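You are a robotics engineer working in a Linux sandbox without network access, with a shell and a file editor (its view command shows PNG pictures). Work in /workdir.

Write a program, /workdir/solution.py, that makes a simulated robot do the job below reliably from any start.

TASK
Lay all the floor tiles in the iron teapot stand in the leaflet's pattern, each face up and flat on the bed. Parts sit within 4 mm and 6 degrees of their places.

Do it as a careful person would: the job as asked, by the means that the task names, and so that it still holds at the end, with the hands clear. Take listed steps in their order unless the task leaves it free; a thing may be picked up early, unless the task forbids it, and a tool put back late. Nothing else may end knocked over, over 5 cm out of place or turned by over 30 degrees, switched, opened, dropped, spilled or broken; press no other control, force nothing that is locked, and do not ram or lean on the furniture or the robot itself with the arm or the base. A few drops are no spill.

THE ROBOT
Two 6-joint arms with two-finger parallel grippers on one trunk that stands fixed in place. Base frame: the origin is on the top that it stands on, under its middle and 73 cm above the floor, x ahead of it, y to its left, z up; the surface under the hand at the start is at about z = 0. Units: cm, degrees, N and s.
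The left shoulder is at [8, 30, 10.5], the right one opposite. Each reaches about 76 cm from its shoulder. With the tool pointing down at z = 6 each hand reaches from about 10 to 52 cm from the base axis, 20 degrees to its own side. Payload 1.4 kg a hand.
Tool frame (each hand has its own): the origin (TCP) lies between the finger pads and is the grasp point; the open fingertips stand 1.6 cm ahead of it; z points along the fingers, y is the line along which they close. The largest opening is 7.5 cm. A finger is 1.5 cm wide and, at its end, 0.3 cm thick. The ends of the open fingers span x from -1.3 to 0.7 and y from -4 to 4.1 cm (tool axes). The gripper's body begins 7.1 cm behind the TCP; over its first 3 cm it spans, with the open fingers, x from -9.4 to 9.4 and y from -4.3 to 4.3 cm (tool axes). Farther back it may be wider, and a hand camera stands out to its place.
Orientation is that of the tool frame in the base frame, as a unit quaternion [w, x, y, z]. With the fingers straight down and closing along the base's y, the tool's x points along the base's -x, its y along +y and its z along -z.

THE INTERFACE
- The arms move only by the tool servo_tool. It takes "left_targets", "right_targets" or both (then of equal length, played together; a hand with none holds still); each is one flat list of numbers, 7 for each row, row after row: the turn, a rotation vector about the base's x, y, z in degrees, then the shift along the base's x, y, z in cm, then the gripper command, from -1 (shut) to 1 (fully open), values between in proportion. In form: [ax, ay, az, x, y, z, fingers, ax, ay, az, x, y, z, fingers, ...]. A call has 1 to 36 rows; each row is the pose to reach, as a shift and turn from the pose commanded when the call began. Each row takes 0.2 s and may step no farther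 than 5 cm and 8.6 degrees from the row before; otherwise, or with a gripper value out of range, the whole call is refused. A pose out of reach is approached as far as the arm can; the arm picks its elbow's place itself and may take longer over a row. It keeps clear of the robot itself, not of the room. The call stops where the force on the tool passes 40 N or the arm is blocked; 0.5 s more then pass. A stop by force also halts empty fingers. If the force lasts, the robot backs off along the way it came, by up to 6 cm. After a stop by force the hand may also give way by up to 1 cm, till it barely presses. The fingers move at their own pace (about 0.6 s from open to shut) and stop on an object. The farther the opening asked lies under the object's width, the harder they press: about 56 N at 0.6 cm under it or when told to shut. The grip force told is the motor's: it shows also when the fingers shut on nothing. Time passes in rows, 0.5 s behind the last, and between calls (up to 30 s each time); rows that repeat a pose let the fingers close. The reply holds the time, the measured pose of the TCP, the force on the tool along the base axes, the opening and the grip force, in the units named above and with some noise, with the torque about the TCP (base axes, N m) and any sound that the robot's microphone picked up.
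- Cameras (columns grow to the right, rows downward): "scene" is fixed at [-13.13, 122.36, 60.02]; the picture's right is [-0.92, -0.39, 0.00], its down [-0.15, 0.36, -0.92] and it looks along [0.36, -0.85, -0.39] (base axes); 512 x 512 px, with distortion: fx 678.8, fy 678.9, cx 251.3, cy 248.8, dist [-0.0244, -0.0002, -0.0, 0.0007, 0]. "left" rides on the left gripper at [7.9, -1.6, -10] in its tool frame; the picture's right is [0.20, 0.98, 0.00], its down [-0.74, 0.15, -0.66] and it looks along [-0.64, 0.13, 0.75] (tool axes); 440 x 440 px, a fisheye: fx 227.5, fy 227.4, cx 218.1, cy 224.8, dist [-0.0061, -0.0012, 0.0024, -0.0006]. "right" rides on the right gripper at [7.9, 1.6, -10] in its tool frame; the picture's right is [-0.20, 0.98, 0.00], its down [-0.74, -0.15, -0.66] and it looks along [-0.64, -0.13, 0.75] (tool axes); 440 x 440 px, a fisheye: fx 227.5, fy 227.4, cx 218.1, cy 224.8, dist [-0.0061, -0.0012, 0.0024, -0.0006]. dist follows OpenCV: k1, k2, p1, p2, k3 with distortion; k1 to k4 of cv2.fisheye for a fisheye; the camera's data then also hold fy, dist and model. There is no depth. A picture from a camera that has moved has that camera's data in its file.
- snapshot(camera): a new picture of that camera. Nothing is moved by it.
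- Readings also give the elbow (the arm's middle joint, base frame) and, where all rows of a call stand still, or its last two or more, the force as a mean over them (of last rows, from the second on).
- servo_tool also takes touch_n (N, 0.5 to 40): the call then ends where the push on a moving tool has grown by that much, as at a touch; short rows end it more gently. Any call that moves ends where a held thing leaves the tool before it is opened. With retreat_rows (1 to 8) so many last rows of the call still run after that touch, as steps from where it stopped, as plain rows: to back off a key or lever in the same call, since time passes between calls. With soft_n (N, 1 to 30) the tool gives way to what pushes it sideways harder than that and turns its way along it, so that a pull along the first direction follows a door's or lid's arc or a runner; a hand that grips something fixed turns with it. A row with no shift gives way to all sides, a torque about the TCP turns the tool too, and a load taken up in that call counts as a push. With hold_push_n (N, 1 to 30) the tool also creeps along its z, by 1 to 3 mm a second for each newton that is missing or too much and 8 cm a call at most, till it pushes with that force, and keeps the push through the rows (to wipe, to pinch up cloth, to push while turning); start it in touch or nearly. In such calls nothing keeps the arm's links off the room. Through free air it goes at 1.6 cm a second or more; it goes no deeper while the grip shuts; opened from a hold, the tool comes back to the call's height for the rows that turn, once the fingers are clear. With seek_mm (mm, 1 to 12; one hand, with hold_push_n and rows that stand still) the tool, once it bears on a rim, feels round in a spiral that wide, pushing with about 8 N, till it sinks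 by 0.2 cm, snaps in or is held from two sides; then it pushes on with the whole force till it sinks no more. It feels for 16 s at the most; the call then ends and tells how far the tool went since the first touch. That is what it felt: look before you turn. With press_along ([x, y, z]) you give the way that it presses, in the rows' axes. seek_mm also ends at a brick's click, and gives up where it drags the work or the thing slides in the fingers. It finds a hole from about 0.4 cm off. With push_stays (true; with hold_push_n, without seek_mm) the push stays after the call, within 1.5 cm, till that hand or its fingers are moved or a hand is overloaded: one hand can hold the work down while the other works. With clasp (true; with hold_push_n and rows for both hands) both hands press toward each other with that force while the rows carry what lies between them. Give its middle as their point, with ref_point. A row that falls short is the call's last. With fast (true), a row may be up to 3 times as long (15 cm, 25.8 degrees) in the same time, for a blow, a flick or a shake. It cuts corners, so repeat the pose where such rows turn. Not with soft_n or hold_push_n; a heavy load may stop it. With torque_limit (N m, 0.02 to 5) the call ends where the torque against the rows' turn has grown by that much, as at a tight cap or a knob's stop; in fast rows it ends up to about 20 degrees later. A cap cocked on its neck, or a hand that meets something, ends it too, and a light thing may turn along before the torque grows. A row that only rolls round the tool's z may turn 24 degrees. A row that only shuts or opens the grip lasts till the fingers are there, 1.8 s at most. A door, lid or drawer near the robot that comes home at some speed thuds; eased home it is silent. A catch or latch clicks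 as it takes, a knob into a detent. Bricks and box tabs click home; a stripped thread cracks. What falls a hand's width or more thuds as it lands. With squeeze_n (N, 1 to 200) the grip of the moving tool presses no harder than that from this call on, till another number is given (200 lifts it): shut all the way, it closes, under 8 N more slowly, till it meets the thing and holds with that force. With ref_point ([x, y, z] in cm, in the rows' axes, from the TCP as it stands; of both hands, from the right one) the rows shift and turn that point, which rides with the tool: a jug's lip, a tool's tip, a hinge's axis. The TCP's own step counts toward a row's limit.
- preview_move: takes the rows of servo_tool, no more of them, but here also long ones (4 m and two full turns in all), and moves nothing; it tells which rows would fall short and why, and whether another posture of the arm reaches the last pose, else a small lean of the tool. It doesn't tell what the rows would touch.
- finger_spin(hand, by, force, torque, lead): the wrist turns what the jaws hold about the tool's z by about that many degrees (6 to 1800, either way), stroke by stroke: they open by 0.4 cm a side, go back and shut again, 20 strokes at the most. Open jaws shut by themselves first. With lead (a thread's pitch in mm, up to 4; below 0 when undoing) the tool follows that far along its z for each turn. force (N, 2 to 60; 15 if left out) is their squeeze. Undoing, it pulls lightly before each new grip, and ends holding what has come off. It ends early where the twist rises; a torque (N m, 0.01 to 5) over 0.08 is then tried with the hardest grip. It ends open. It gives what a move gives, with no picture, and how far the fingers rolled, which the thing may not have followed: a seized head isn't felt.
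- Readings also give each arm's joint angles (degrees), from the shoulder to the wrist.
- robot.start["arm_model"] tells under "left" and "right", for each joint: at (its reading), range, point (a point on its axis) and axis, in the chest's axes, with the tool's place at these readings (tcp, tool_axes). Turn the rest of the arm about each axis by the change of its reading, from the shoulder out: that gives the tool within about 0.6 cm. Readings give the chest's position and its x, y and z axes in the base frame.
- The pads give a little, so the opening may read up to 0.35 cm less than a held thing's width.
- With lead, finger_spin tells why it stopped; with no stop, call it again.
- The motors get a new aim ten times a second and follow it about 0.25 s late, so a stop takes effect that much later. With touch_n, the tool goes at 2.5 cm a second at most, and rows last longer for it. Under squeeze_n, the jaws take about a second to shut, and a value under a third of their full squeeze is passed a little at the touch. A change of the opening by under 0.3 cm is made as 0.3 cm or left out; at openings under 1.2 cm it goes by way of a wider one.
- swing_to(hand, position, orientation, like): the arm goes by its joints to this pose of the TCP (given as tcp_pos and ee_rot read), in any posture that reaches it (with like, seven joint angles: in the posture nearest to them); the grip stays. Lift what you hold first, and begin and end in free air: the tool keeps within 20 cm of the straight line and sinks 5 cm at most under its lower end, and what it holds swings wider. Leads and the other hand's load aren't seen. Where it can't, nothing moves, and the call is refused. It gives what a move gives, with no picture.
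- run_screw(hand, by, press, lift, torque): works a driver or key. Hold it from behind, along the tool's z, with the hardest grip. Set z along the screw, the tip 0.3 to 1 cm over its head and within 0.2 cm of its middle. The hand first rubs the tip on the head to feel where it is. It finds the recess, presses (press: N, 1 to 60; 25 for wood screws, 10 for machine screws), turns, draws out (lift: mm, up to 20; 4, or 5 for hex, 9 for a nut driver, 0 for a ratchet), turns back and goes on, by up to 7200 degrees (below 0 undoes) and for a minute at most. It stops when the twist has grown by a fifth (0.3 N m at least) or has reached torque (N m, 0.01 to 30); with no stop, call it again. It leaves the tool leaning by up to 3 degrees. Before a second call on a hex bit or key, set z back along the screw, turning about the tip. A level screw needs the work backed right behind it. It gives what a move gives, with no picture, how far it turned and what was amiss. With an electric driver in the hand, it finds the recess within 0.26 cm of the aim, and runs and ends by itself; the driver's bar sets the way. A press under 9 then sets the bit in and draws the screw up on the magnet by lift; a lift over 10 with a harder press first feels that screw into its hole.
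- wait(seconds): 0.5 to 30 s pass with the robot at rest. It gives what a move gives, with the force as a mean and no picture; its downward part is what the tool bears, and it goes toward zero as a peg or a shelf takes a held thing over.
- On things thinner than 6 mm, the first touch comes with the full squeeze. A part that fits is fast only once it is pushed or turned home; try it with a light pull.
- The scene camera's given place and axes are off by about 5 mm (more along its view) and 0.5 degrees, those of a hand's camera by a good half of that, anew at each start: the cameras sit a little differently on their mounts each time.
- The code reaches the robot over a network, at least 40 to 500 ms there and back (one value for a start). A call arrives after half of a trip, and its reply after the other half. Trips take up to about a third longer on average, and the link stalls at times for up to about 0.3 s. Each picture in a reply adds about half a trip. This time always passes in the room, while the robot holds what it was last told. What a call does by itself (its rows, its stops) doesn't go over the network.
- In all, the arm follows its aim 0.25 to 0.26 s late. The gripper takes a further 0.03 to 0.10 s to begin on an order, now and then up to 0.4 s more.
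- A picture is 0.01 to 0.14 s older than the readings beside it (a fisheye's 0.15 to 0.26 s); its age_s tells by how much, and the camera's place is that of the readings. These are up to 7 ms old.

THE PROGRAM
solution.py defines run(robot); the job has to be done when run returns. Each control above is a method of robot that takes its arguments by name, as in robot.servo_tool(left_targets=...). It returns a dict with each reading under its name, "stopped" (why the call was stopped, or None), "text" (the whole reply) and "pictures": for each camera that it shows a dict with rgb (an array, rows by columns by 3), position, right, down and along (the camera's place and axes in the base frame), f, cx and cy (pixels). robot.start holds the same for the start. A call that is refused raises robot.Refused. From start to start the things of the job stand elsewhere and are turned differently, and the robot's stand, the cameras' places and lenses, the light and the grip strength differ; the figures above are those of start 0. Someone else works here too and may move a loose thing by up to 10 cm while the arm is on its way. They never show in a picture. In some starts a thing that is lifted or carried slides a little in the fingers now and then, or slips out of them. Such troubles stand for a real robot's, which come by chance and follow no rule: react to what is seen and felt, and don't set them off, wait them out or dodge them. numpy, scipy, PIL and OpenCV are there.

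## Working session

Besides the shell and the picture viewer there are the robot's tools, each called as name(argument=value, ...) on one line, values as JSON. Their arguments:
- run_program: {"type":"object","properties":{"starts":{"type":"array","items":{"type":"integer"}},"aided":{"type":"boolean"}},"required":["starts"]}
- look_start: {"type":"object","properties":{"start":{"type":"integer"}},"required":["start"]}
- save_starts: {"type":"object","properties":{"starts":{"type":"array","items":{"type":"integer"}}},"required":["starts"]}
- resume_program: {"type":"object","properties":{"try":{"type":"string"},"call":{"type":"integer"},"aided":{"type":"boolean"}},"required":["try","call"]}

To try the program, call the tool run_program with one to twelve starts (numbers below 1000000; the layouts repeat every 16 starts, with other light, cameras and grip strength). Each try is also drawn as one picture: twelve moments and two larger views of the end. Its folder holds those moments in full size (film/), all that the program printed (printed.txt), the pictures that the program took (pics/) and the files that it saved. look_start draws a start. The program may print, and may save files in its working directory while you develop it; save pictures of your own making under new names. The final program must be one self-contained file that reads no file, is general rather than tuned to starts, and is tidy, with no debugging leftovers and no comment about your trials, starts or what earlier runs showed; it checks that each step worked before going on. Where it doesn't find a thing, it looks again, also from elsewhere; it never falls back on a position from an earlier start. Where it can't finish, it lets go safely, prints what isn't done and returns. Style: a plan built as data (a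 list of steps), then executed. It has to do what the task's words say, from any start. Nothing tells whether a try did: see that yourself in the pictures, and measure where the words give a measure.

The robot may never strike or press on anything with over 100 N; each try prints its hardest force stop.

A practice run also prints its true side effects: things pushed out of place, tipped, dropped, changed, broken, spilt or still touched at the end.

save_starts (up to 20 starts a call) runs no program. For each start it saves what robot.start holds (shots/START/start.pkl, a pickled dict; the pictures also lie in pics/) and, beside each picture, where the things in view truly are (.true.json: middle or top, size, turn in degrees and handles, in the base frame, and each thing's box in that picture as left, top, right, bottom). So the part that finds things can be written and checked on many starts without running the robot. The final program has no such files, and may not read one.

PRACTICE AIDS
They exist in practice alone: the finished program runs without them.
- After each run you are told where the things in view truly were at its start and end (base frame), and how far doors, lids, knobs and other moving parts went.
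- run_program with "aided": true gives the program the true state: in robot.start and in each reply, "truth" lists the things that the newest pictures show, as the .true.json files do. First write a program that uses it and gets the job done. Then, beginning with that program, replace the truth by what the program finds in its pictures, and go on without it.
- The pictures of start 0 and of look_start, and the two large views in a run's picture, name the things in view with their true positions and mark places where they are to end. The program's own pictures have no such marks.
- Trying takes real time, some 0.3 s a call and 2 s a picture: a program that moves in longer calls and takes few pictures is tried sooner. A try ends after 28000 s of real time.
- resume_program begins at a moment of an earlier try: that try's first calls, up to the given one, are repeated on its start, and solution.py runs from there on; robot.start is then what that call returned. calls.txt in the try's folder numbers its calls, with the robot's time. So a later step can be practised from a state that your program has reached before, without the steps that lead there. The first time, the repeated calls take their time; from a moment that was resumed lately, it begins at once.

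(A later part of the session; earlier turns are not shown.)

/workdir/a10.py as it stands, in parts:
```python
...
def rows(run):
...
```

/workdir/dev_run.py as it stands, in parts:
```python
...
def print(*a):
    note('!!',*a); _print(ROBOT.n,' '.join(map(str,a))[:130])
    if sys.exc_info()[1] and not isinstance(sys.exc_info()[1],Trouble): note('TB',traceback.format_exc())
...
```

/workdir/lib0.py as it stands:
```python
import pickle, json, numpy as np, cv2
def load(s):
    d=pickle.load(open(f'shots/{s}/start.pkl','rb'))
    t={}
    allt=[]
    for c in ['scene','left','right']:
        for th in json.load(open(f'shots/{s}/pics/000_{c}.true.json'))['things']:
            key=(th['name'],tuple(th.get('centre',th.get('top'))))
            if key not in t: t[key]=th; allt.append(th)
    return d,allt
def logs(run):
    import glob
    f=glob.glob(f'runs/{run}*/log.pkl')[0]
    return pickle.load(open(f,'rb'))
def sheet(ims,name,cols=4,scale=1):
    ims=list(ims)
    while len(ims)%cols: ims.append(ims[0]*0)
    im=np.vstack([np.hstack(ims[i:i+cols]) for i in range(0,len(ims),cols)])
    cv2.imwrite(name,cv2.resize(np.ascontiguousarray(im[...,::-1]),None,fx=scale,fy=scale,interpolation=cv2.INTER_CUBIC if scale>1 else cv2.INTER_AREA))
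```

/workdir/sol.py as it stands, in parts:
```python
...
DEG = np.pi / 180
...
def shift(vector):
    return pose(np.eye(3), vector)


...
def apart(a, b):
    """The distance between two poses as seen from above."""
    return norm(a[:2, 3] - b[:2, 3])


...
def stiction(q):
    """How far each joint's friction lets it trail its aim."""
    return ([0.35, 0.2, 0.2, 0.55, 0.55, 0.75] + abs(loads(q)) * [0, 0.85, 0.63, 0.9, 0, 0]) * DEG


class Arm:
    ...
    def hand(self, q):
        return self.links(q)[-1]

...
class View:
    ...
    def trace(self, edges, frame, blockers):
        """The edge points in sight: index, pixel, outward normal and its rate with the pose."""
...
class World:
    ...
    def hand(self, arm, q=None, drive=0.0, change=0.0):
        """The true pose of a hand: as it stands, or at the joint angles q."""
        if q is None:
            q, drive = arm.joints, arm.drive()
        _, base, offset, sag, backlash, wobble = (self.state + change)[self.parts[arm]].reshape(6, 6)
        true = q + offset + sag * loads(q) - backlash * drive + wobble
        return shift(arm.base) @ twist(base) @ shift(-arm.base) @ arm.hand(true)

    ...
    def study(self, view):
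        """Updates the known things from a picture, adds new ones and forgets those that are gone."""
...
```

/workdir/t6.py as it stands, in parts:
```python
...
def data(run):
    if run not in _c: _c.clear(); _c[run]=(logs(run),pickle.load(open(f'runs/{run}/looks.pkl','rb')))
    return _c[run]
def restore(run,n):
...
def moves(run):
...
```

View /workdir/v/a.png

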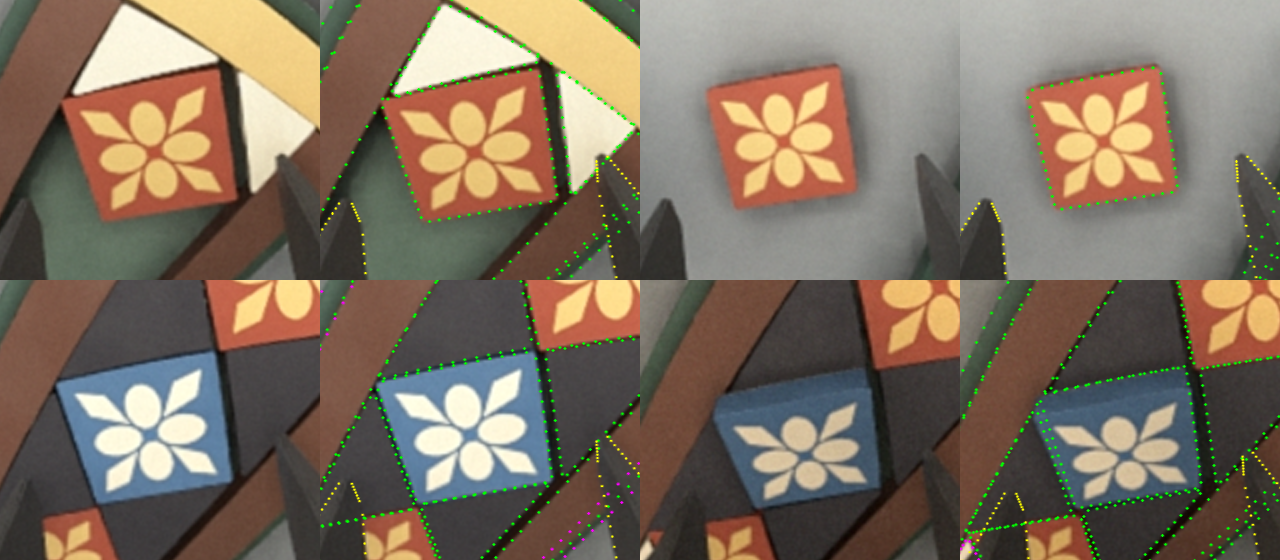

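```bash
cd /workdir && D=22 python t7.py 015/10:blue:675 015/8:blue:640 | sed 's/  fit/\n  fit/g' | cut -c1-150; tail -14 runs/015_start10/trace.txt | cut -c1-200
```

```text
015/10:blue:675 grain 3.3

  fit [ 31.   -37.11   1.42] sup 0.75 doubt 2.6 [ 0.02  0.01 -0.    0.02  0.02  1.06] tone [-0.17 -0.19  0.01] d 17
  fit [ 31.   -37.11   1.42] sup 0.75 doubt 3.6 [ 0.02  0.01 -0.    0.02  0.02  1.13] tone [-0.17 -0.19  0.01] d 17
  fit [ 31.   -37.11   1.42] sup 0.75 doubt 7.2 [ 0.02  0.01 -0.    0.02  0.02  1.2 ] tone [-0.17 -0.19  0.01] d 17
  fit [ 31.   -37.11   1.42] sup 0.75 doubt 15.4 [ 0.02  0.01 -0.    0.02  0.01  1.16] tone [-0.17 -0.19  0.01] d 17   -> True
015/8:blue:640 grain 2.4

  fit [ 34.26 -34.16   1.42] sup 1.00 doubt 2.8 [ 0.05  0.07 -0.   -0.01  0.05 -0.1 ] tone [ 0.09 -0.2   0.02] d 16   -> True
 650   bear_down ['[0.14 0.16 1.17 0.05 0.1 ] lag [-0.1   1.75 -0.06  0.03 -0.01 -0.02]']
 651   shove ['[0.12 0.17 1.18 0.05 0.07] lag [-0.47 -0.57  0.02 -0.49 -0.    0.  ]']
 652   bear_down ['[0.13 0.17 1.17 0.06 0.07] lag [-0.48  1.61  0.01 -0.48 -0.   -0.  ]']
 653   shove ['[0.19 0.16 1.19 0.09 0.18] lag [ 0.22 -0.57  0.03 -0.31  0.02 -0.01]']
 655   bear_down ['[0.19 0.16 1.16 0.15 0.19] lag [ 0.21  1.75  0.05 -0.31  0.03 -0.01]']
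 656   shove ['[ 0.1   0.17  1.18  0.26 -0.13] lag [-0.51 -0.61  0.06 -0.76  0.17  0.01]']
 657   bear_down ['[ 0.07  0.19  1.18  0.26 -0.21] lag [-0.43  1.65  0.02 -0.73  0.19  0.  ]']
 658   shove ['[ 0.09  0.34  1.22  0.54 -0.3 ] lag [-0.5  -0.6   0.06  0.3   0.    0.  ]']
 661   bear_down ['[ 0.1   0.47  1.09  1.25 -0.42] lag [-0.37  1.72  0.24 -0.06  0.08  0.  ]']
 662   shove ['[ 0.15  0.35  1.11  1.07 -0.26] lag [ 0.13 -0.56  0.07 -1.52  0.03 -0.01]']
 667   bear_down ['[ 0.14  0.32  0.52  1.86 -0.21] lag [ 0.17  1.44  0.01 -1.    0.11  0.1 ]']
 668   check_hold [ 0.1   0.35  0.16  3.52 -1.47] slip [ 0.03  0.03 -0.35 -4.27  2.2  -1.13]
 675   let_go True [ 0.12  0.34  0.    0.01 -0.39]
 675 !! the blue flower at (0, 0) doesn't lie right
```

run_program(starts=[2,6,5])

```text
start 2: the program ran to its end; ended at 2691 s after 1054 calls; force stops 0; side effects: none; picture: runs/016_start2/film.png
truly, at the start (base frame, cm): iron teapot stand middle [42.0, 17.2, 1.1], turned -134.0 degrees; long border tile middle [55.2, 15.5, 0.6], turned -135.0 degrees; long border tile middle [32.0, 22.4, 0.6], turned 44.0 degrees; short border tile middle [44.2, 40.3, 0.6], turned -42.0 degrees; short border tile middle [28.7, -21.6, 0.6], turned -156.0 degrees; small triangle tile middle [59.3, 37.5, 0.6], turned 122.0 degrees; small triangle tile middle [79.0, 23.8, 0.6], turned 122.0 degrees; small triangle tile middle [18.0, -21.3, 0.6], turned 29.0 degrees; small triangle tile middle [17.2, 1.6, 0.6], turned -150.0 degrees; large triangle tile middle [49.4, 60.0, 0.6], turned 17.0 degrees; large triangle tile middle [34.0, 47.0, 0.6], turned 15.0 degrees; large triangle tile middle [18.3, 25.6, 0.6], turned 147.0 degrees; flower tile middle [77.4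, 42.2, 0.6], turned 115.0 degrees; flower tile middle [22.6, -5.1, 0.6], turned -62.0 degrees; flower tile middle [70.2, 35.7, 0.6], turned 119.0 degrees; tile leaflet middle [63.9, -0.7, 13.3], turned -131.0 degrees
truly, at the end (base frame, cm): iron teapot stand middle [42.0, 17.2, 1.1], turned -134.0 degrees; long border tile middle [45.4, 13.9, 2.0], turned 46.0 degrees; long border tile middle [38.5, 20.5, 2.0], turned 46.0 degrees; short border tile middle [50.2, 26.0, 2.0], turned -44.0 degrees; short border tile middle [33.7, 8.6, 2.0], turned -44.0 degrees; small triangle tile middle [33.2, 12.0, 2.0], turned 91.0 degrees; small triangle tile middle [46.8, 26.3, 2.0], turned 1.0 degrees; small triangle tile middle [37.1, 8.2, 2.0], turned -179.0 degrees; small triangle tile middle [51.0, 22.5, 2.0], turned -89.0 degrees; large triangle tile middle [43.0, 21.2, 2.0], turned -134.0 degrees; large triangle tile middle [45.7, 18.7, 2.0], turned 46.0 degrees; large triangle tile middle [38.0, 16.0, 2.0], turned -134.0 degrees; flower tile middle [46.9, 22.5, 2.0], turned -179.0 degrees; flower tile middle [37.0, 12.0, 2.0], turned -179.0 degrees; flower tile middle [30.8, 32.3, 0.6], turned 145.0 degrees
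90 fetch the far tiles: the fingers missed a small triangle
97 fetch the far tiles: a small triangle isn't to be seen where it lay
170 fetch the far tiles: a pose is out of the left arm's reach
244 fetch the far tiles: a pose is out of the left arm's reach
268 fetch the far tiles: a pose is out of the left arm's reach
726 lay the small triangle at (-9.885, -2.685): it doesn't go in
1017 lay the large triangle at (-3.6, -1.82): the left arm has no free way
1021 lay the large triangle at (-3.6, -1.82): the left arm has no free way
1025 lay the large triangle at (-3.6, -1.82): the left arm has no free way
1029 lay the large triangle at (-3.6, -1.82): the left arm has no free way
1033 lay the large triangle at (-3.6, -1.82): the left arm has no free way
1037 lay the large triangle at (-3.6, -1.82): the left arm has no free way
1041 lay the large triangle at (-3.6, -1.82): the left arm has no free way
1045 lay the large triangle at (-3.6, -1.82): the left arm has no free way
1049 lay the large triangle at (-3.6, -1.82): the left arm has no free way
1053 lay the large triangle at (-3.6, -1.82): the left arm has no free way
1053 Not done: lay the large triangle at (-3.6, -1.82); lay the blue flower at (0, 0); check the whole pattern
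real 2372 cpu 187

start 6: the program ran to its end; ended at 1775 s after 686 calls; force stops 0; side effects: none; picture: runs/016_start6/film.png
truly, at the start (base frame, cm): iron teapot stand middle [32.5, -15.0, 1.1], turned -90.0 degrees; long border tile middle [45.2, -11.5, 0.6], turned -83.0 degrees; long border tile middle [21.1, -16.4, 0.6], turned -101.0 degrees; short border tile middle [28.0, 12.1, 0.6], turned 36.0 degrees; short border tile middle [56.0, -48.7, 0.6], turned 152.0 degrees; small triangle tile middle [16.5, 8.4, 0.6], turned 85.0 degrees; small triangle tile middle [40.0, 4.9, 0.6], turned 160.0 degrees; small triangle tile middle [42.2, -42.2, 0.6], turned 91.0 degrees; small triangle tile middle [17.2, -37.9, 0.6], turned -88.0 degrees; large triangle tile middle [47.2, 13.3, 0.6], turned -114.0 degrees; large triangle tile middle [6.6, 15.9, 0.6], turned 152.0 degrees; large triangle tile middle [52.0, -40.1, 0.6], turned 4.0 degrees; large triangle tile middle [35.4, -42.8, 0.6], turned -93.0 degrees; flower tile middle [9.5, -4.9, 0.6], turned -90.0 degrees; flower tile middle [44.2, -28.1, 0.6], turned -152.0 degrees; flower tile middle [39.1, 29.2, 0.6], turned -139.0 degrees
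truly, at the end (base frame, cm): iron teapot stand middle [32.5, -15.0, 1.1], turned -90.0 degrees; long border tile middle [37.3, -15.0, 2.0], turned -90.0 degrees; long border tile middle [27.7, -15.1, 2.0], turned -90.0 degrees; short border tile middle [32.4, -27.0, 2.0], turned 0.0 degrees; short border tile middle [32.6, -3.0, 2.0], turned 0.0 degrees; small triangle tile middle [29.7, -5.1, 2.0], turned 45.0 degrees; small triangle tile middle [29.8, -25.0, 2.0], turned 135.0 degrees; small triangle tile middle [35.4, -4.9, 2.0], turned -45.0 degrees; small triangle tile middle [35.2, -25.0, 2.0], turned -135.0 degrees; large triangle tile middle [47.2, 13.3, 0.6], turned -114.0 degrees; large triangle tile middle [6.6, 15.9, 0.6], turned 152.0 degrees; large triangle tile middle [34.5, -11.3, 2.0], turned 90.0 degrees; large triangle tile middle [30.5, -11.4, 2.0], turned -90.0 degrees; flower tile middle [32.5, -22.4, 2.0], turned 135.0 degrees; flower tile middle [32.4, -7.7, 2.0], turned -45.0 degrees; flower tile middle [39.1, 29.2, 0.6], turned -139.0 degrees
274 lay the short border at (-11.9, 0): it doesn't go in
569 lay the large triangle at (3.6, 1.82): a large triangle doesn't lie as it was last seen
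658 lay the large triangle at (-3.6, 1.82): the right arm stopped: it fell short
661 lay the large triangle at (-3.6, 1.82): the right arm stopped: it fell short
664 lay the large triangle at (-3.6, 1.82): the right arm stopped: it fell short
667 lay the large triangle at (-3.6, 1.82): the right arm stopped: it fell short
670 lay the large triangle at (-3.6, 1.82): the right arm stopped: it fell short
673 lay the large triangle at (-3.6, 1.82): the right arm stopped: it fell short
676 lay the large triangle at (-3.6, 1.82): the right arm stopped: it fell short
679 lay the large triangle at (-3.6, 1.82): the right arm stopped: it fell short
682 lay the large triangle at (-3.6, 1.82): the right arm stopped: it fell short
685 lay the large triangle at (-3.6, 1.82): the right arm stopped: it fell short
685 Not done: lay the large triangle at (-3.6, 1.82); lay the large triangle at (-3.6, -1.82); lay the blue flower at (0, 0); check th
real 1585 cpu 124

start 5: the program ran to its end; ended at 2057 s after 843 calls; force stops 0; side effects: none; picture: runs/016_start5/film.png
truly, at the start (base frame, cm): iron teapot stand middle [28.9, -34.5, 1.1], turned -88.0 degrees; long border tile middle [42.6, -39.0, 0.6], turned -70.0 degrees; long border tile middle [18.2, -25.3, 0.6], turned -92.0 degrees; short border tile middle [10.9, -4.2, 0.6], turned 69.0 degrees; short border tile middle [45.5, -72.2, 0.6], turned 91.0 degrees; small triangle tile middle [9.2, -15.5, 0.6], turned -132.0 degrees; small triangle tile middle [23.0, -1.6, 0.6], turned 97.0 degrees; small triangle tile middle [23.1, -57.6, 0.6], turned 104.0 degrees; small triangle tile middle [55.5, -65.3, 0.6], turned 104.0 degrees; large triangle tile middle [35.9, -10.9, 0.6], turned 129.0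 degrees; large triangle tile middle [43.8, 0.1, 0.6], turned 7.0 degrees; large triangle tile middle [44.7, -54.3, 0.6], turned 14.0 degrees; large triangle tile middle [22.1, -69.8, 0.6], turned -107.0 degrees; flower tile middle [50.1, -6.8, 0.6], turned 92.0 degrees; flower tile middle [10.2, -45.8, 0.6], turned -79.0 degrees; flower tile middle [30.5, 3.4, 0.6], turned -60.0 degrees
truly, at the end (base frame, cm): iron teapot stand middle [28.9, -34.5, 1.1], turned -88.0 degrees; long border tile middle [24.1, -34.7, 2.0], turned 92.0 degrees; long border tile middle [33.7, -34.3, 2.0], turned -88.0 degrees; short border tile middle [28.5, -22.5, 2.0], turned 2.0 degrees; short border tile middle [29.3, -46.5, 2.0], turned -178.0 degrees; small triangle tile middle [31.3, -24.3, 2.0], turned -43.0 degrees; small triangle tile middle [25.7, -24.6, 2.0], turned 47.0 degrees; small triangle tile middle [26.5, -44.5, 2.0], turned 136.0 degrees; small triangle tile middle [32.2, -44.4, 2.0], turned -133.0 degrees; large triangle tile middle [26.7, -30.9, 2.0], turned -87.0 degrees; large triangle tile middle [31.1, -38.2, 2.0], turned 92.0 degrees; large triangle tile middle [27.0, -38.2, 2.0], turned -87.0 degrees; large triangle tile middle [30.7, -30.7, 2.0], turned 92.0 degrees; flower tile middle [28.5, -27.2, 2.0], turned 47.0 degrees; flower tile middle [29.1, -41.7, 2.0], turned 137.0 degrees; flower tile middle [28.9, -34.4, 2.0], turned -131.0 degrees
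741 lay the large triangle at (-3.6, -1.82): it doesn't go in
real 1799 cpu 125
```

```bash
cd /workdir; python tr.py 016/2 016/6 016/5
```

```text
016/2  [c small 78.1,23.0] [c blue 69.4,35.1] [c large 48.8,59.6]
56 large l25: ok
81 small l-25: [90 the fingers missed a small triangle]
95 small l35: [97 a small triangle isn't to be seen where it lay] [c small 58.5,28.0]
101 push blue 69,35 t45 -5,0 [c blue 65.4,34.8]
116 blue l35: ok
141 small l25: ok
167 push red 77,42 t62 -5,-2 [170 a pose is out of the left arm's reach]
173 push red 77,42 t64 -5,-2 [c red 73.2,40.1]
187 push red 73,40 t52 -5,0 [c red 69.2,39.8]
201 red l43: ok
226 push small 78,23 t64 -2,-1 [c small 76.7,22.3]
241 push small 77,22 t58 -5,-2 [244 a pose is out of the left arm's reach]
247 push small 77,22 t62 -5,0 [c small 73.1,22.0]
265 push small 73,22 t58 -5,2 [268 a pose is out of the left arm's reach]
271 push small 74,22 t58 -5,2 [c small 69.4,23.6]
287 push small 69,24 t45 -5,0 [c small 65.2,23.1]
301 push small 65,23 t35 -2,5 [c small 64.2,26.2]
315 push small 64,26 t35 -5,0 [c small 60.0,25.9]
331 small l-35: ok
358 long l0: goal 0.0,-1.8 si -0.7,-0.2,1 un -1.2,-0.5,3 sl -0.5,-0.1,3 | -0.4,-0.5,3 => 0.2,-1.1 0.2
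398 long l-12: goal -0.0,1.8 si -0.2,2.0,9 un 0.4,1.5,12 sl 0.3,1.5,12 si 0.0,2.0,9 un 0.3,1.5,12 sl -1.4,2.2,12 si -3.2,3.9,0 un -2.5,4.1,2 sl -0.5,2.0,0 sl -0.5,2.5,-0 | -0.4,2.7,-0 => 0.3,2.9 0.1
452 short l0: goal 0.3,-0.0 si -0.4,0.8,0 un 0.7,-1.4,4 sl 0.2,-0.0,5 | 0.2,0.3,5 => -1.1,0.7 -0.3
492 short r0: goal 0.1,0.0 si -1.4,0.3,6 un -1.2,0.1,7 sl -0.2,-0.2,5 si -0.5,0.0,1 un -0.0,-0.3,3 sl -0.0,-0.3,3 | 0.2,0.0,2 => 0.4,0.2 -0.2
539 small l0: goal -2.5,-2.5 si -4.5,-1.0,4 un -3.6,-1.4,6 sl -0.0,0.1,7 | -0.2,-0.3,7 => -0.8,0.3 -0.4
578 small l0: goal -4.0,3.9 si -5.6,5.2,6 un -4.6,4.9,7 sl -1.3,-0.3,7 sl -0.1,0.3,6 | -0.5,0.0,6 => -0.5,1.1 0.7
622 small l0: goal 1.3,-3.0 si 1.2,-1.1,6 un -0.0,-1.8,8 sl -0.2,0.2,8 | 0.2,-0.1,8 => 0.7,-0.3 0.3
664 small r-12: ok
690 small l0: goal 3.2,3.1 si 3.9,4.5,8 un 3.7,3.7,10 sl -0.4,0.3,11 si 0.2,-0.4,11 [726 it doesn't go in] si 94.3,89.6,-15 ok
744 small l0: goal 3.5,3.5 si 3.5,5.9,4 un 3.4,4.8,6 sl -0.6,-0.2,5 | -0.5,0.0,5 => 0.1,0.5 -0.4
782 red l0: SLIP[0.05, 0.0, -0.14, 0.13, -3.22, -0.2] goal -3.3,0.5 si -4.2,2.7,1 SLIP[0.04, -0.01, -0.12, 0.13, -3.12, -0.05] un -3.2,3.5,2 sl -0.5,0.3,2 SLIP[0.04, -0.01, -0.11, 0.12, -3.03, -0.02] sl 0.0,0.9,2 SLIP[0.04, -0.01, -0.12, 0.21, -2.96, 0.02] | -0.3,0.5,2 => -1.0,0.7 -0.3
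822 red l0: goal 2.7,-0.3 si 2.3,1.5,4 un 3.1,1.0,7 sl -0.1,0.2,7 | 0.1,0.3,7 => 0.4,-0.7 0.1
873 large l0: goal -2.8,-1.6 si -3.5,-0.2,5 un -3.1,-1.2,10 sl 0.3,0.3,10 sl 0.1,1.1,9 | -1.0,0.6,9 => -1.3,0.5 -0.5
914 large l0: goal -2.0,0.9 si -2.1,2.2,6 un -2.3,1.9,6 sl -0.8,1.3,6 sl -0.4,1.2,6 | -0.3,1.5,6 => -1.3,2.0 -0.8
955 large l-25: ok
983 large l0: goal 1.6,-1.7 si 0.3,0.2,5 un 0.6,-0.6,8 sl -0.2,-0.2,8 | 0.1,0.1,7 => 0.7,-0.1 0.3
1016 push large -1,15 t0 -1,2 [1017 the left arm has no free way]
1020 push large -1,15 t0 -1,2 [1021 the left arm has no free way]
1024 push large -1,15 t0 -1,2 [1025 the left arm has no free way]
1028 push large -1,15 t0 -1,2 [1029 the left arm has no free way]
1032 push large -1,15 t0 -1,2 [1033 the left arm has no free way]
1036 push large -1,15 t0 -1,2 [1037 the left arm has no free way]
1040 push large -1,15 t0 -1,2 [1041 the left arm has no free way]
1044 push large -1,15 t0 -1,2 [1045 the left arm has no free way]
1048 push large -1,15 t0 -1,2 [1049 the left arm has no free way]
1052 push large -1,15 t0 -1,2 [1053 the left arm has no free way] [1053 lay the large triangle at (-3.6, -1.82); lay the blue flower at (0, 0); check the whole pa]
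016/6  [c GONE ] [c large 52.2,-39.4]
53 large r25: ok
77 short r25: ok
102 long r0: goal 0.0,-1.8 si -1.9,0.0,1 un -1.8,-0.7,3 sl -0.1,-0.4,2 | 0.0,-0.7,2 => -0.1,-1.0 -0.3
134 long r0: goal 0.0,1.8 si -2.3,2.5,-0 un -0.3,2.0,2 sl 0.1,0.3,2 | -0.1,0.0,2 => 0.4,0.7 -0.3
183 short r0: goal -0.1,-0.0 si -1.7,0.2,1 un -0.8,0.6,2 sl 0.2,-0.3,2 | -0.2,-0.7,2 => -0.4,-0.9 -0.5
214 short r12: goal -0.7,0.0 si -0.8,0.6,4 un -1.0,0.2,6 sl -0.6,0.1,6 si -0.9,0.5,4 un -0.5,-0.4,6 sl -0.4,-1.4,7 si -0.5,-0.4,4 un -0.5,-0.7,6 sl -0.6,1.8,7 si -1.1,2.1,4 un -1.0,1.6,6 sl 0.7,-0.1,6 si 0.1,0.5,4 un 0.5,-0.0,6 sl -1.5,-0.5,7 si -1.1,0.4,4 [274 it doesn't go in] si -114.1,97.5,-14 ok
293 short r0: goal -0.5,0.0 si -0.8,1.3,1 un 0.3,-0.4,3 sl 0.2,0.7,4 | -0.1,0.6,4 => -0.3,0.6 -0.0
329 small l0: goal -1.5,-3.7 si 0.4,-3.5,5 un 1.0,-3.1,6 sl 0.0,0.3,6 | 0.1,0.0,6 => 0.1,0.0 -0.1
364 small r0: goal -1.9,2.3 si -3.0,2.8,8 un -2.6,2.4,11 sl -0.0,-0.0,11 | -0.0,0.1,11 => -1.1,1.9 2.1
402 small r0: goal 1.8,-1.9 si 1.3,0.4,7 un 1.3,-1.3,10 sl -0.3,-0.0,10 | -0.2,-0.0,10 => -0.2,-1.1 0.4
435 small r-12: ok
462 small r0: goal 2.9,2.5 si 2.4,5.1,6 un 1.8,4.8,8 sl 0.4,-0.0,8 | 0.8,0.1,8 => -0.3,0.5 -0.1
495 red r0: goal -4.3,0.2 si -5.9,2.9,0 un -6.5,1.7,3 sl -0.2,0.2,3 | 0.2,0.7,3 => -0.0,1.2 -0.1
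529 red r0: goal 2.2,-0.1 si 1.9,2.0,5 un 2.0,0.9,8 sl -0.5,-0.1,8 | -0.7,-0.5,8 => -0.6,-0.8 0.4
567 large r0: [569 a large triangle doesn't lie as it was last seen]
571 large r-12: goal -2.1,-1.5 si -3.1,-1.0,7 un -2.8,-1.2,9 sl -0.0,-0.4,8 sl -0.5,0.4,9 | -0.5,0.6,9 => -0.2,0.2 0.8
620 large r0: goal -0.7,1.0 si -1.9,2.1,5 un -1.6,2.4,7 sl -0.3,0.1,6 | -0.2,-0.2,6 => 0.4,-1.2 0.1
657 large r-12: [658 the right arm stopped: it fell short]
660 large r0: [661 the right arm stopped: it fell short]
663 large r-12: [664 the right arm stopped: it fell short]
666 large r0: [667 the right arm stopped: it fell short]
669 large r-12: [670 the right arm stopped: it fell short]
672 large r0: [673 the right arm stopped: it fell short]
675 large r-12: [676 the right arm stopped: it fell short]
678 large r0: [679 the right arm stopped: it fell short]
681 large r-12: [682 the right arm stopped: it fell short]
684 large r0: [685 the right arm stopped: it fell short] [685 lay the large triangle at (-3.6, 1.82); lay the large triangle at (-3.6, -1.82); lay the b]
016/5  [c GONE ] [c large 23.4,-69.2] [c red 50.4,-6.0]
55 push short 47,-71 t35 -4,4 [c short 43.7,-69.2]
71 short r35: ok
95 push small 57,-64 t35 -4,4 [c small 54.1,-61.8]
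109 push small 54,-62 t35 -5,2 [c small 50.3,-60.5]
124 small r35: ok
150 red r25: ok
175 long r0: goal 0.0,-1.8 si 0.4,0.2,1 un -0.6,-1.1,4 sl -0.2,-0.1,3 | -0.2,-0.2,3 => -0.3,-1.7 -0.3
215 long r-12: goal 0.0,1.8 si -1.0,4.5,-0 un -0.6,3.2,3 sl -0.1,-0.1,2 | -0.2,-0.3,2 => 0.1,-0.3 -0.1
253 short r0: goal 0.0,-0.0 si -0.7,1.5,1 un 0.2,-1.1,5 sl 0.5,0.1,5 | 0.5,-0.0,5 => 0.7,-0.1 -0.1
296 short r0: goal -0.3,-0.0 si 0.4,1.1,0 un -0.5,0.1,3 sl -0.1,-0.4,3 | -0.3,0.2,3 => 0.2,0.2 -0.2
331 small r0: goal -1.5,-4.3 si -2.2,-0.2,4 un -1.8,-2.1,6 sl 0.3,-0.3,7 | 0.0,-0.4,7 => -1.1,-1.1 1.8
366 small r-12: goal -2.0,1.4 si -1.9,3.0,8 un -2.6,1.9,11 sl 0.2,-0.4,11 si 0.7,1.1,8 | 0.8,-0.2,11 => 0.4,-0.1 0.5
410 small r0: goal 2.0,-2.9 si 4.0,-0.7,6 un 2.7,-1.1,8 sl -0.3,0.0,8 | 0.0,-0.2,8 => 0.5,-0.4 -1.4
441 small r0: goal 1.8,1.1 si 2.4,3.0,6 un 1.8,1.9,9 sl 0.4,0.7,9 sl -0.3,-0.4,9 | -0.1,-0.4,9 => -0.0,-0.1 0.4
480 red r0: goal -3.6,-0.3 si -3.1,3.2,1 un -4.3,1.6,3 sl 0.1,0.4,3 | 0.2,0.9,3 => -0.6,0.9 -0.2
516 red r-12: goal 2.4,-0.5 si 6.2,1.8,0 un 3.8,1.9,4 sl 0.0,0.8,4 | -0.1,0.7,4 => 1.3,1.4 -0.8
569 large r0: goal -2.6,-1.1 si -0.9,1.2,6 un -2.0,-0.2,9 sl 0.2,0.2,9 | 0.3,0.5,9 => -0.0,0.5 0.1
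600 large r0: goal -0.8,1.1 si -1.0,4.8,5 un -0.9,2.6,8 sl 1.2,0.1,8 | 0.8,0.3,8 => 0.5,-0.0 -0.0
639 large r12: goal 3.2,-1.2 si 4.7,1.1,6 un 4.6,-0.4,10 sl -0.7,-0.5,10 | -0.9,-0.3,10 => -0.4,0.6 -0.1
679 large r12: goal 2.1,0.9 si 1.9,1.4,12 un 2.0,0.4,13 sl 2.4,1.0,13 si 2.7,1.4,11 un 2.7,0.8,13 sl 3.5,0.5,13 si 4.1,1.5,11 un 2.9,-0.1,15 sl 1.0,0.8,15 si 0.8,2.3,12 un 1.2,1.7,13 sl 2.9,2.3,13 si 3.3,3.1,11 un 3.2,1.7,15 sl 2.3,-0.6,14 si 2.3,0.4,10 [741 it doesn't go in] si 22.4,-83.0,-15 ok
759 large r0: goal 2.3,0.9 si 3.3,3.1,5 un 2.7,2.1,7 sl -0.1,-1.4,8 sl -0.0,0.3,8 | -0.2,0.1,8 => -1.0,-0.5 -0.2
795 blue r0: goal 0.2,-0.3 si 1.4,1.5,6 un 0.4,1.4,8 sl 0.4,0.2,8 | 0.2,-0.1,8 => 0.3,-0.3 1.5 [c short 28.9,-22.0] [c small 27.3,-44.1] [842 nudge small triangle [ 0.1 -0.14 -0.02 0.02 -0.02]] [842 nudge [ 0.1 -0.14 -0.02 0.02 -0.02]] [842 nudge small triangle [ 0.1 -0.14 -0.02 0.02 -0.02]] [842 nudge [ 0.1 -0.14 -0.02 0.02 -0.02]] [842 nudge small triangle [ 0.1 -0.14 -0.02 0.02 -0.02]] [842 nudge [ 0.1 -0.14 -0.02 0.02 -0.02]] [842 nudge small triangle [-0.08 -0.14 -0.02 0.03 0.08]] [842 nudge [-0.08 -0.14 -0.02 0.03 0.08]] [842 nudge small triangle [-0.08 -0.14 -0.02 0.03 0.08]] [842 nudge [-0.08 -0.14 -0.02 0.03 0.08]] [842 nudge small triangle [-0.08 -0.14 -0.02 0.03 0.08]] [842 nudge [-0.08 -0.14 -0.02 0.03 0.08]]
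```

```bash
cd /workdir && python - <<'E'
from t6 import *
M=moves('016_start6')
for n in (657,658,659,660,661):
    if n in M: a,c,q,rep=M[n]; print(n,a.name,c/DEG,q/DEG,a.hand(q)[:3,3],rep['text'][:420].replace('\n',' ') if n in(658,661) else '')
E
grep -h "  take" runs/016_start*/trace.txt | sed 's/\[/ /;s/\]/ /' | awk '{printf "%s:%s ", $1,$5}'; echo; sed -n '/^  81/,/^ 101/p' runs/016_start2/trace.txt | cut -c1-150; cat crops.py
```

```text
658 right [ 79.26  35.22  73.15  68.48  79.19 109.45] [ 78.99  33.46  74.89  68.12  80.   107.  ] [ 7.28 15.09  6.41] t: 1692.3 left_tcp_pos: [12.56, 41.33, 13.54] left_ee_rot: [0.001, -0.495, 0.869, 0.01] left_wrist_force: [1.1, 1.2, 1.2] left_wrist_torque: [0.03, 0.03, -0.04] left_gripper_width: 7.49 left_grasp_force: 0.2 left_joint angles: [-58.8, -22.0, 0.0, 119.8, 81.6, 91.0, 0.5] left_elbow: [1.91, 23.3, 35.0] right_tcp_pos: [7.58, 14.92, 7.6] right_ee_rot: [-0.089, 0.238, 0.967, 0.026] right_wrist_force: [-1.7, -6.8, -1.3] ri
659 right [29.34 24.81 83.73 72.14 90.93  2.01] [30.27 27.1  82.63 71.93 90.92  4.6 ] [ 35.22 -12.86   6.26] 
661 right [ 83.99  38.83  64.5   76.81  90.58 113.57] [ 82.83  38.58  64.75  76.26  90.09 110.71] [ 7.51 15.63  6.08] t: 1700.7 left_tcp_pos: [12.56, 41.33, 13.54] left_ee_rot: [0.001, -0.495, 0.869, 0.01] left_wrist_force: [2.5, 1.3, 2.1] left_wrist_torque: [0.05, 0.04, -0.04] left_gripper_width: 7.49 left_grasp_force: 0.0 left_joint angles: [-58.8, -22.0, 0.0, 119.8, 81.6, 91.0, 0.5] left_elbow: [1.91, 23.3, 35.0] right_tcp_pos: [7.61, 15.58, 7.31] right_ee_rot: [0.001, 0.24, 0.971, 0.003] right_wrist_force: [-1.1, -7.8, -1.5] rig
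69:0.25 129:0.21 155:0.14 213:0.17 345:0.07 370:0.1 409:0.14 464:-0.43 503:0.08 552:-0.07 588:-0. 634:0.04 677:-0.01 703:0.24 754:-0.12 793:-0.1 834:-0.16 885:-0.12 925:0.02 971:0.03 994:-0.07 83:-0.47 137:-0.2 163:0.31 187:0.13 227:-0.04 265:0.03 306:-0.03 343:-0.08 376:0.02 421:0.02 452:0.03 492:-0.04 528:0.05 579:0.02 611:0. 651:0.06 691:0.47 768:0. 807:-0.01 65:-0.42 90:0.29 111:0.03 145:-0.03 193:-0.01 226:0.22 304:-0.02 340:0.05 377:0.18 411:0.11 448:-0.02 472:-0.02 505:-0.12 540:0. 581:-0.04 629:-0. 
  81   let_go 
  81 take small triangle [ 58.48  36.94 121.54] left 0 -25
  88   sink []
  90 !! fetch the far tiles: the fingers missed a small triangle
  95 take small triangle [ 58.5   36.95 121.48] left 180 35
  97 !! fetch the far tiles: a small triangle isn't to be seen where it lay
  99 confirm small triangle [ 58.48  28.04 120.86]
 101   confirm small triangle [ 58.45  28.04 121.05]
from lib0 import *; import sys
def crops(run,lo,hi,cols=8,box=(90,300,110,330),sc=.85):
    L=logs(run); ims=[]
    for i,l in enumerate(L):
        if lo<=i<=hi:
            for t in l[2]['text'].split('\n'):
                if any(k in t for k in ('reach','leant','stopped','sound','REFUSED','heard')): print(i,t[:250])
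            if l[0]=='snapshot':
                im=l[2]['pictures'][l[1]['camera']]['rgb'][box[0]:box[1],box[2]:box[3]].copy(); cv2.putText(im,str(i),(2,12),0,.4,(255,0,0)); ims.append(im)
    sheet(ims,'v/a.png',cols,sc)
if __name__=='__main__': crops(sys.argv[1],*map(eval,sys.argv[2:]))
```

```bash
cd /workdir && python - <<'E'
from t6 import *
import re,glob
L=data('016_start6')[0]
for n in (658,661,664): print([t for t in L[n][2]['text'].split('\n') if 'reach' in t],len(L[n][1]['right_targets'])//7)
for f in sorted(glob.glob('runs/016*/trace.txt')):
    out=[]
    for l in open(f):
        if l[5:9]=='take': nm=l.split()[2][:3]+l.split()[-1]
        if l[5:11]=='  take': v=[float(x) for x in re.findall(r'-?\d+\.\d*',l)]; out.append(f'{l.split()[0]}{nm}:{-v[2]*10:.1f}')
    print(f,*out)
print(L[0][2]['arm_model']['right'].keys() if isinstance(L[0][2]['arm_model']['right'],dict) else '')
print([j['range'] for j in L[0][2]['arm_model']['right']['joints']])
L=data('016_start2')[0]; print([L[n][2].get('left_gripper_width') for n in range(84,93)])
E
RAW=1 B="(260,540,280,600)" S=1 D=22 python t7.py 016/2:small:90 016/5:large:741 | cut -c1-400 | head -3
```

```text
["right hand out of reach, approached as far as the arm can: row 17 (row 17: the arm would meet the robot's body; short by 0.4 cm and 1.0 degrees)"] 19
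["right hand out of reach, approached as far as the arm can: row 14 (row 14: the arm would meet the robot's body; short by 0.9 cm and 1.0 degrees)"] 16
["right hand out of reach, approached as far as the arm can: row 13 (row 13: the arm would meet the robot's body; short by 0.5 cm and 1.0 degrees)"] 15
runs/016_start2/trace.txt 69lar25:-2.5 129blu35:-2.1 155sma25:-1.4 213red43:-1.7 345sma-35:-0.7 370lon0:-1.0 409lon-12:-1.4 464sho0:4.3 503sho0:-0.8 552sma0:0.7 588sma0:0.0 634sma0:-0.4 677sma-12:0.1 703sma0:-2.4 754sma0:1.2 793red0:1.0 834red0:1.6 885lar0:1.2 925lar0:-0.2 971lar-25:-0.3 994lar0:0.7
runs/016_start5/trace.txt 83sho35:4.7 137sma35:2.0 163red25:-3.1 187lon0:-1.3 227lon-12:0.4 265sho0:-0.3 306sho0:0.3 343sma0:0.8 376sma-12:-0.2 421sma0:-0.2 452sma0:-0.3 492red0:0.4 528red-12:-0.5 579lar0:-0.2 611lar0:-0.0 651lar12:-0.6 691lar12:-4.7 768lar0:-0.0 807blu0:0.1
runs/016_start6/trace.txt 65lar25:4.2 90sho25:-2.9 111lon0:-0.3 145lon0:0.3 193sho0:0.1 226sho12:-2.2 304sho0:0.2 340sma0:-0.5 377sma0:-1.8 411sma0:-1.1 448sma-12:0.2 472sma0:0.2 505red0:1.2 540red0:-0.0 581lar-12:0.4 629lar0:0.0
dict_keys(['at', 'range', 'point', 'axis', 'slides', 'tcp', 'tool_axes'])Traceback (most recent call last):
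  File "<stdin>", line 12, in <module>
KeyError: 'joints'
Traceback (most recent call last):
  File "/workdir/t7.py", line 20, in <module>
    k,w,v=restore(run,n); print(a,'grain %.1f'%v.grain); w.study(v)
          ~~~~~~~^^^^^^^
  File "/workdir/t6.py", line 10, in restore
    L,K=data(run); d=K[n]; k=Worker(Fake(L[0][2])); w=k.world
                     ~^^^
KeyError: 90
```

View /workdir/v/a.png

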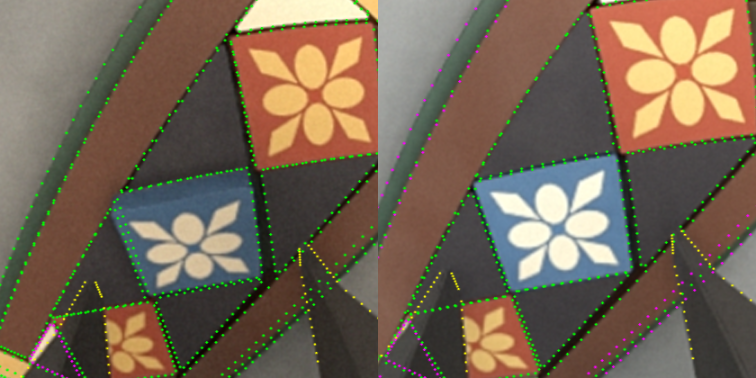

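```bash
cd /workdir && cat > a16.py <<'E'
from t6 import *
def show(run,lo,hi):
    M=moves(run); L,K=data(run)
    for n in range(lo,hi):
        if n in M:
            a,c,q,rep=M[n]; print(n,len(L[n][1][a.name+'_targets'])//7,'cmd',a.hand(c)[:3,3],'at',a.hand(q)[:3,3],'lag',(c-q)/DEG,rep[a.name+'_gripper_width'],(q/DEG).round() if n==hi-1 else '')
        elif n in K:
            k,w,v=restore(run,n); h0=w.hand(v.arm); w.study(v); print(n,'look hand z',h0[2,3].round(2),w.hand(v.arm)[2,3].round(2))
if __name__=='__main__':
    for s in sys.argv[1:]:
        r,lo,hi=s.split(':'); print(s); show(r.replace('/','_start'),int(lo),int(hi))
E
python a16.py 016/5:681:690 016/2:454:463 016/2:692:702 016/6:216:225 016/2:83:91
```

```text
016/5:681:690
681 look hand z 6.31 6.28
682 2 cmd [44.06 -0.06  5.9 ] at [44.16 -0.02  6.39] lag [-0.11  1.86 -2.37  1.66 -0.52 -0.63] 5.06 
683 7 cmd [44.21  0.01  1.19] at [44.1   0.02  1.34] lag [-0.2   0.56 -0.68  0.24 -0.45 -0.64] 5.06 
684 28 cmd [44.21  0.01  1.19] at [43.89 -0.25  0.7 ] lag [-0.01  0.1  -1.3   0.34 -0.05  0.06] 5.06 
685 28 cmd [44.35  0.15  1.42] at [44.18  0.05  1.03] lag [-0.01 -0.04 -0.79  0.36  0.05  0.05] 5.06 
686 28 cmd [44.29  0.08  1.41] at [44.23  0.02  1.37] lag [-0.02  0.13 -0.32  0.07 -0.13 -0.13] 5.06 
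687 28 cmd [44.19  0.04  1.17] at [44.02 -0.06  0.58] lag [-0.07 -0.57 -0.29  0.05 -0.12 -0.15] 5.06 
688 2 cmd [44.19  0.04  1.17] at [44.09  0.01  0.56] lag [-0.01 -0.59 -0.29  0.27  0.06 -0.15] 3.37 
689 look hand z 0.41 0.41
016/2:454:463
454 look hand z 5.17 5.15
455 2 cmd [44.2  40.24  6.23] at [44.2  39.99  5.33] lag [-0.13 -1.85  0.79 -0.55  0.45 -0.33] 3.6 
456 7 cmd [44.27 40.41  1.94] at [44.42 40.11  1.82] lag [-0.16 -0.75  0.97 -0.67  0.63 -0.35] 3.6 
457 28 cmd [44.27 40.41  1.94] at [43.93 40.45  1.52] lag [ 0.15 -0.13 -0.83  0.32  0.02 -0.05] 3.6 
458 28 cmd [44.49 40.53  1.69] at [44.38 40.58  1.45] lag [ 0.11 -0.25 -0.2   0.08  0.05  0.2 ] 3.6 
459 28 cmd [44.43 40.57  1.46] at [44.25 40.55  1.04] lag [ 0.01 -0.4  -0.38  0.22  0.01  0.07] 3.6 
460 28 cmd [44.45 40.63  1.51] at [44.47 40.7   1.52] lag [ 0.09  0.06 -0.06  0.14  0.04  0.12] 3.6 
461 2 cmd [44.45 40.63  1.51] at [44.47 40.71  1.52] lag [ 0.1   0.07 -0.06  0.14  0.04  0.12] 2.04 
462 look hand z 1.29 1.31
016/2:692:702
692 35 cmd [ 25.42 -16.21   6.91] at [ 25.1  -16.26   7.54] lag [-0.3   1.35 -1.04  0.66  0.25 -0.86] 7.49 
693 look hand z 6.55 6.63
694 2 cmd [ 25.42 -16.21   6.91] at [ 25.14 -16.35   7.7 ] lag [-0.29  1.04 -0.15  0.14  0.24 -0.57] 4.2 
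695 7 cmd [ 25.54 -16.27   2.09] at [ 25.19 -16.15   2.24] lag [-0.24  0.45 -0.42 -0.18  0.28 -0.42] 4.2 
696 28 cmd [ 25.54 -16.27   2.09] at [ 25.51 -16.11   1.95] lag [ 0.02  0.19 -0.65  0.23 -0.03  0.08] 4.2 
697 28 cmd [ 25.49 -16.26   1.99] at [ 25.45 -16.2    2.  ] lag [ 0.01  0.39 -0.66  0.39  0.1  -0.06] 4.2 
698 28 cmd [ 25.49 -16.19   1.84] at [ 25.42 -15.98   1.5 ] lag [ 0.03  0.31 -1.29  0.71  0.07  0.1 ] 4.2 
699 28 cmd [ 25.51 -16.28   2.05] at [ 25.44 -16.04   1.56] lag [ 0.04  0.09 -1.2   0.66  0.09  0.01] 4.2 
700 2 cmd [ 25.51 -16.28   2.05] at [ 25.46 -16.06   1.58] lag [ 0.06  0.11 -1.21  0.73  0.09  0.  ] 2.3 
701 look hand z 0.67 0.64
016/6:216:225
216 look hand z 6.32 6.37
217 2 cmd [28.17 12.12  6.31] at [27.85 12.22  6.76] lag [-0.23  1.1  -0.97  0.47  0.36 -0.48] 3.6 
218 7 cmd [28.32 12.21  1.59] at [27.87 12.35  2.02] lag [-0.35  0.73 -0.35 -0.12  0.44 -0.43] 3.6 
219 28 cmd [28.32 12.21  1.59] at [28.11 12.09  1.37] lag [-0.17 -0.02 -0.46  0.04 -0.05 -0.03] 3.6 
220 28 cmd [28.38 12.23  1.54] at [28.25 12.18  1.59] lag [-0.08  0.15 -0.15 -0.16  0.05 -0.21] 3.6 
221 28 cmd [28.35 12.19  1.33] at [28.18 12.13  0.99] lag [-0.1  -0.46  0.06 -0.21  0.08 -0.1 ] 3.6 
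222 28 cmd [28.36 12.19  1.55] at [28.22 12.    1.05] lag [-0.02 -0.4  -0.39  0.01  0.04 -0.05] 3.6 
223 2 cmd [28.36 12.19  1.55] at [28.17 12.03  1.1 ] lag [-0.09 -0.46 -0.17 -0.18  0.03 -0.05] 2.06 
224 look hand z 0.68 0.66
016/2:83:91
83 look hand z 6.56 6.66
84 2 cmd [58.85 37.49  6.26] at [58.75 37.55  6.89] lag [-0.17  1.66 -1.35  0.83 -0.99  0.26] 3.96 
85 6 cmd [59.39 37.92  2.66] at [59.31 37.87  3.48] lag [-0.18  1.02  0.17 -0.64 -0.61  0.49] 3.96 
86 28 cmd [59.39 37.92  2.66] at [59.42 37.97  2.58] lag [-0.07 -0.13  0.24 -0.1  -0.41  0.  ] 3.96 
87 5 cmd [58.88 37.73 -0.31] at [59.15 37.83  0.79] lag [-0.11  1.22  0.19  0.01 -0.4  -0.  ] 3.96 
88 1 cmd [58.66 37.65 -1.3 ] at [59.13 37.78  0.72] lag [-0.07  2.26  0.11  0.02 -0.11 -0.1 ] 3.96 
89 1 cmd [59.24 37.8   1.47] at [59.21 37.73  0.97] lag [ 0.07 -0.9   0.43 -0.22  0.46  0.15] 3.94 
90 2 cmd [59.24 37.8   1.47] at [59.3  37.79  0.94] lag [ 0.1  -0.87  0.26  0.19  0.46  0.05] 0.0 [-20.  55.  55.  62.  66. 102.]
```

```bash
cd /workdir && cat > a17.py <<'E'
from t6 import *
R=[];S=[];U=[]
for run in ('016_start2','016_start5','016_start6'):
    M=moves(run); L,K=data(run); rows=lambda n:len(L[n][1][M[n][0].name+'_targets'])//7 if n in M else 0
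    for n,(a,c,q,rep) in M.items():
        r=apart(a.hand(q),shift(a.base))-2
        if rows(n)==28 and n-1 in M:
            T=np.array(L[n][1][a.name+'_targets']).reshape(-1,7)
            full=abs((c-q)[1])<.75*stiction(q)[1]
            R.append([int(run[9:]),n,r,*(c-q)/DEG,(a.hand(q)-a.hand(c))[2,3],full,rows(n-1)==28,*q/DEG])
        if rows(n)==5 and rows(n+1)==1 and rows(n+2)==1: S.append([r,(c-q)[1]/DEG,stiction(q)[1]/DEG,(M[n+1][1]-M[n+1][2])[1]/DEG,(M[n+1][2]-q)[1]/DEG,rows(n+3)==1])
R=np.array(R); F=R[R[:,10]>0]
for lo,hi in((10,25),(25,32),(32,40),(40,50),(50,80)):
    f=F[(F[:,2]>=lo)&(F[:,2]<hi)]; print(lo,len(f),'mean',f[:,3:10].mean(0),'sd',f[:,3:10].std(0))
print(np.histogram(F[:,4],np.arange(-.8,.81,.1))[0]); print(np.histogram(F[:,5],np.arange(-1.4,.81,.1))[0])
P=[(a,b) for a,b in zip(F,F[1:]) if b[1]==a[1]+1]; A,B=map(np.array,zip(*P)); print('corr',[round(np.corrcoef(A[:,i],B[:,i])[0,1],2) for i in range(3,10)],'sd diff',(A-B)[:,3:10].std(0)/1.41)
S=np.array(S); print(S[np.argsort(S[:,0])][::2])
E
python a17.py
```

```text
10 174 mean [ 0.07 -0.15 -0.28  0.06 -0.06  0.07 -0.18] sd [0.16 0.17 0.16 0.15 0.22 0.14 0.09]
25 99 mean [ 0.02 -0.19 -0.31  0.12  0.01  0.04 -0.23] sd [0.09 0.14 0.19 0.16 0.2  0.1  0.09]
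32 137 mean [ 0.03 -0.22 -0.44  0.11 -0.05  0.04 -0.33] sd [0.11 0.17 0.2  0.2  0.15 0.1  0.12]
40 76 mean [ 0.04 -0.32 -0.35  0.09 -0.01  0.04 -0.41] sd [0.09 0.33 0.42 0.34 0.26 0.11 0.26]
50 15 mean [ 0.02 -0.25 -0.22  0.05 -0.03  0.02 -0.4 ] sd [0.09 0.38 0.46 0.25 0.15 0.11 0.3 ]
[  2   1  18  50  51 108 101  87  46  22   1   2   1   0   0   0]
[ 1  2  0  1  4  5 12 36 55 85 95 77 57 39 15  5  3  1  2  3  1  1]
corr [np.float64(0.72), np.float64(0.72), np.float64(0.48), np.float64(0.64), np.float64(0.94), np.float64(0.61), np.float64(0.65)] sd diff [0.07 0.11 0.18 0.12 0.05 0.07 0.1 ]
[[11.07  0.74  0.82  0.74  0.5   1.  ]
 [18.63  0.37  0.74  0.54  0.61  1.  ]
 [20.35  0.55  0.76  0.59  0.69  0.  ]
 [20.79  0.54  0.76  0.78  0.51  1.  ]
 [21.02  0.86  0.91  0.77  0.7   1.  ]
 [21.7   0.43  0.78  1.04  0.19  1.  ]
 [22.25  0.93  0.74  0.63  0.8   0.  ]
 [22.69  0.94  0.66  1.15  0.    0.  ]
 [23.01  1.5   0.62  0.9   0.28  1.  ]
 [23.31  0.99  1.02  1.34  0.22  1.  ]
 [23.74  1.28  0.85  1.29  0.    0.  ]
 [23.88  1.26  0.85  1.23  0.07  1.  ]
 [23.94  1.04  0.85  1.26  0.01  0.  ]
 [24.    0.89  0.83  1.26  0.16  1.  ]
 [24.55  1.24  0.9   1.41 -0.    1.  ]
 [24.69  0.77  0.9   1.08  0.3   1.  ]
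 [24.72  1.35  0.9   1.41  0.    0.  ]
 [25.59  0.79  1.02  1.15  0.4   1.  ]
 [25.83  0.39  0.92  0.29  0.9   1.  ]
 [27.28  1.19  1.09  1.09  0.61  1.  ]
 [28.68  1.23  1.2   1.13  0.77  0.  ]
 [30.31  1.07  0.87  1.47  0.01  0.  ]
 [31.56  0.87  1.11  1.67  0.16  1.  ]
 [31.72  1.01  0.88  1.35  0.16  1.  ]
 [32.09  0.92  1.12  1.19  0.46  1.  ]
 [32.24  1.01  1.04  1.64  0.07  0.  ]
 [33.19  1.26  1.01  1.61  0.07  0.  ]
 [34.22  1.27  1.23  1.44  0.27  1.  ]
 [35.79  1.17  1.32  1.92  0.19  1.  ]
 [35.93  1.5   1.32  1.13  0.71  1.  ]
 [38.94  1.38  1.45  1.55  0.5   1.  ]
 [39.51  1.05  1.3   0.78  0.91  1.  ]
 [40.33  1.29  1.47  1.33  0.    1.  ]
 [41.26  1.14  1.41  1.68  0.45  0.  ]
 [43.05  1.25  1.47  1.82  0.39  0.  ]
 [46.19  1.59  1.54  1.88  0.01  0.  ]
 [50.96  1.66  1.55  2.18  0.22  1.  ]
 [51.5   1.49  1.59  1.76  0.45  1.  ]
 [51.82  1.16  1.59  2.45  0.14  0.  ]
 [52.7   1.48  1.64  2.24  0.16  1.  ]
 [58.58  2.13  1.69  2.11  0.44  1.  ]
 [59.77  1.76  1.71  2.1   0.5   1.  ]
 [62.57  1.42  1.71  2.69  0.08  0.  ]
 [64.75  1.91  1.7   2.42  0.14  0.  ]
 [69.6   2.01  1.77  2.35  0.39  1.  ]
 [72.61  2.7   1.85  2.08  0.79  1.  ]
 [73.82  2.24  1.86  2.57  0.1   0.  ]]
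```

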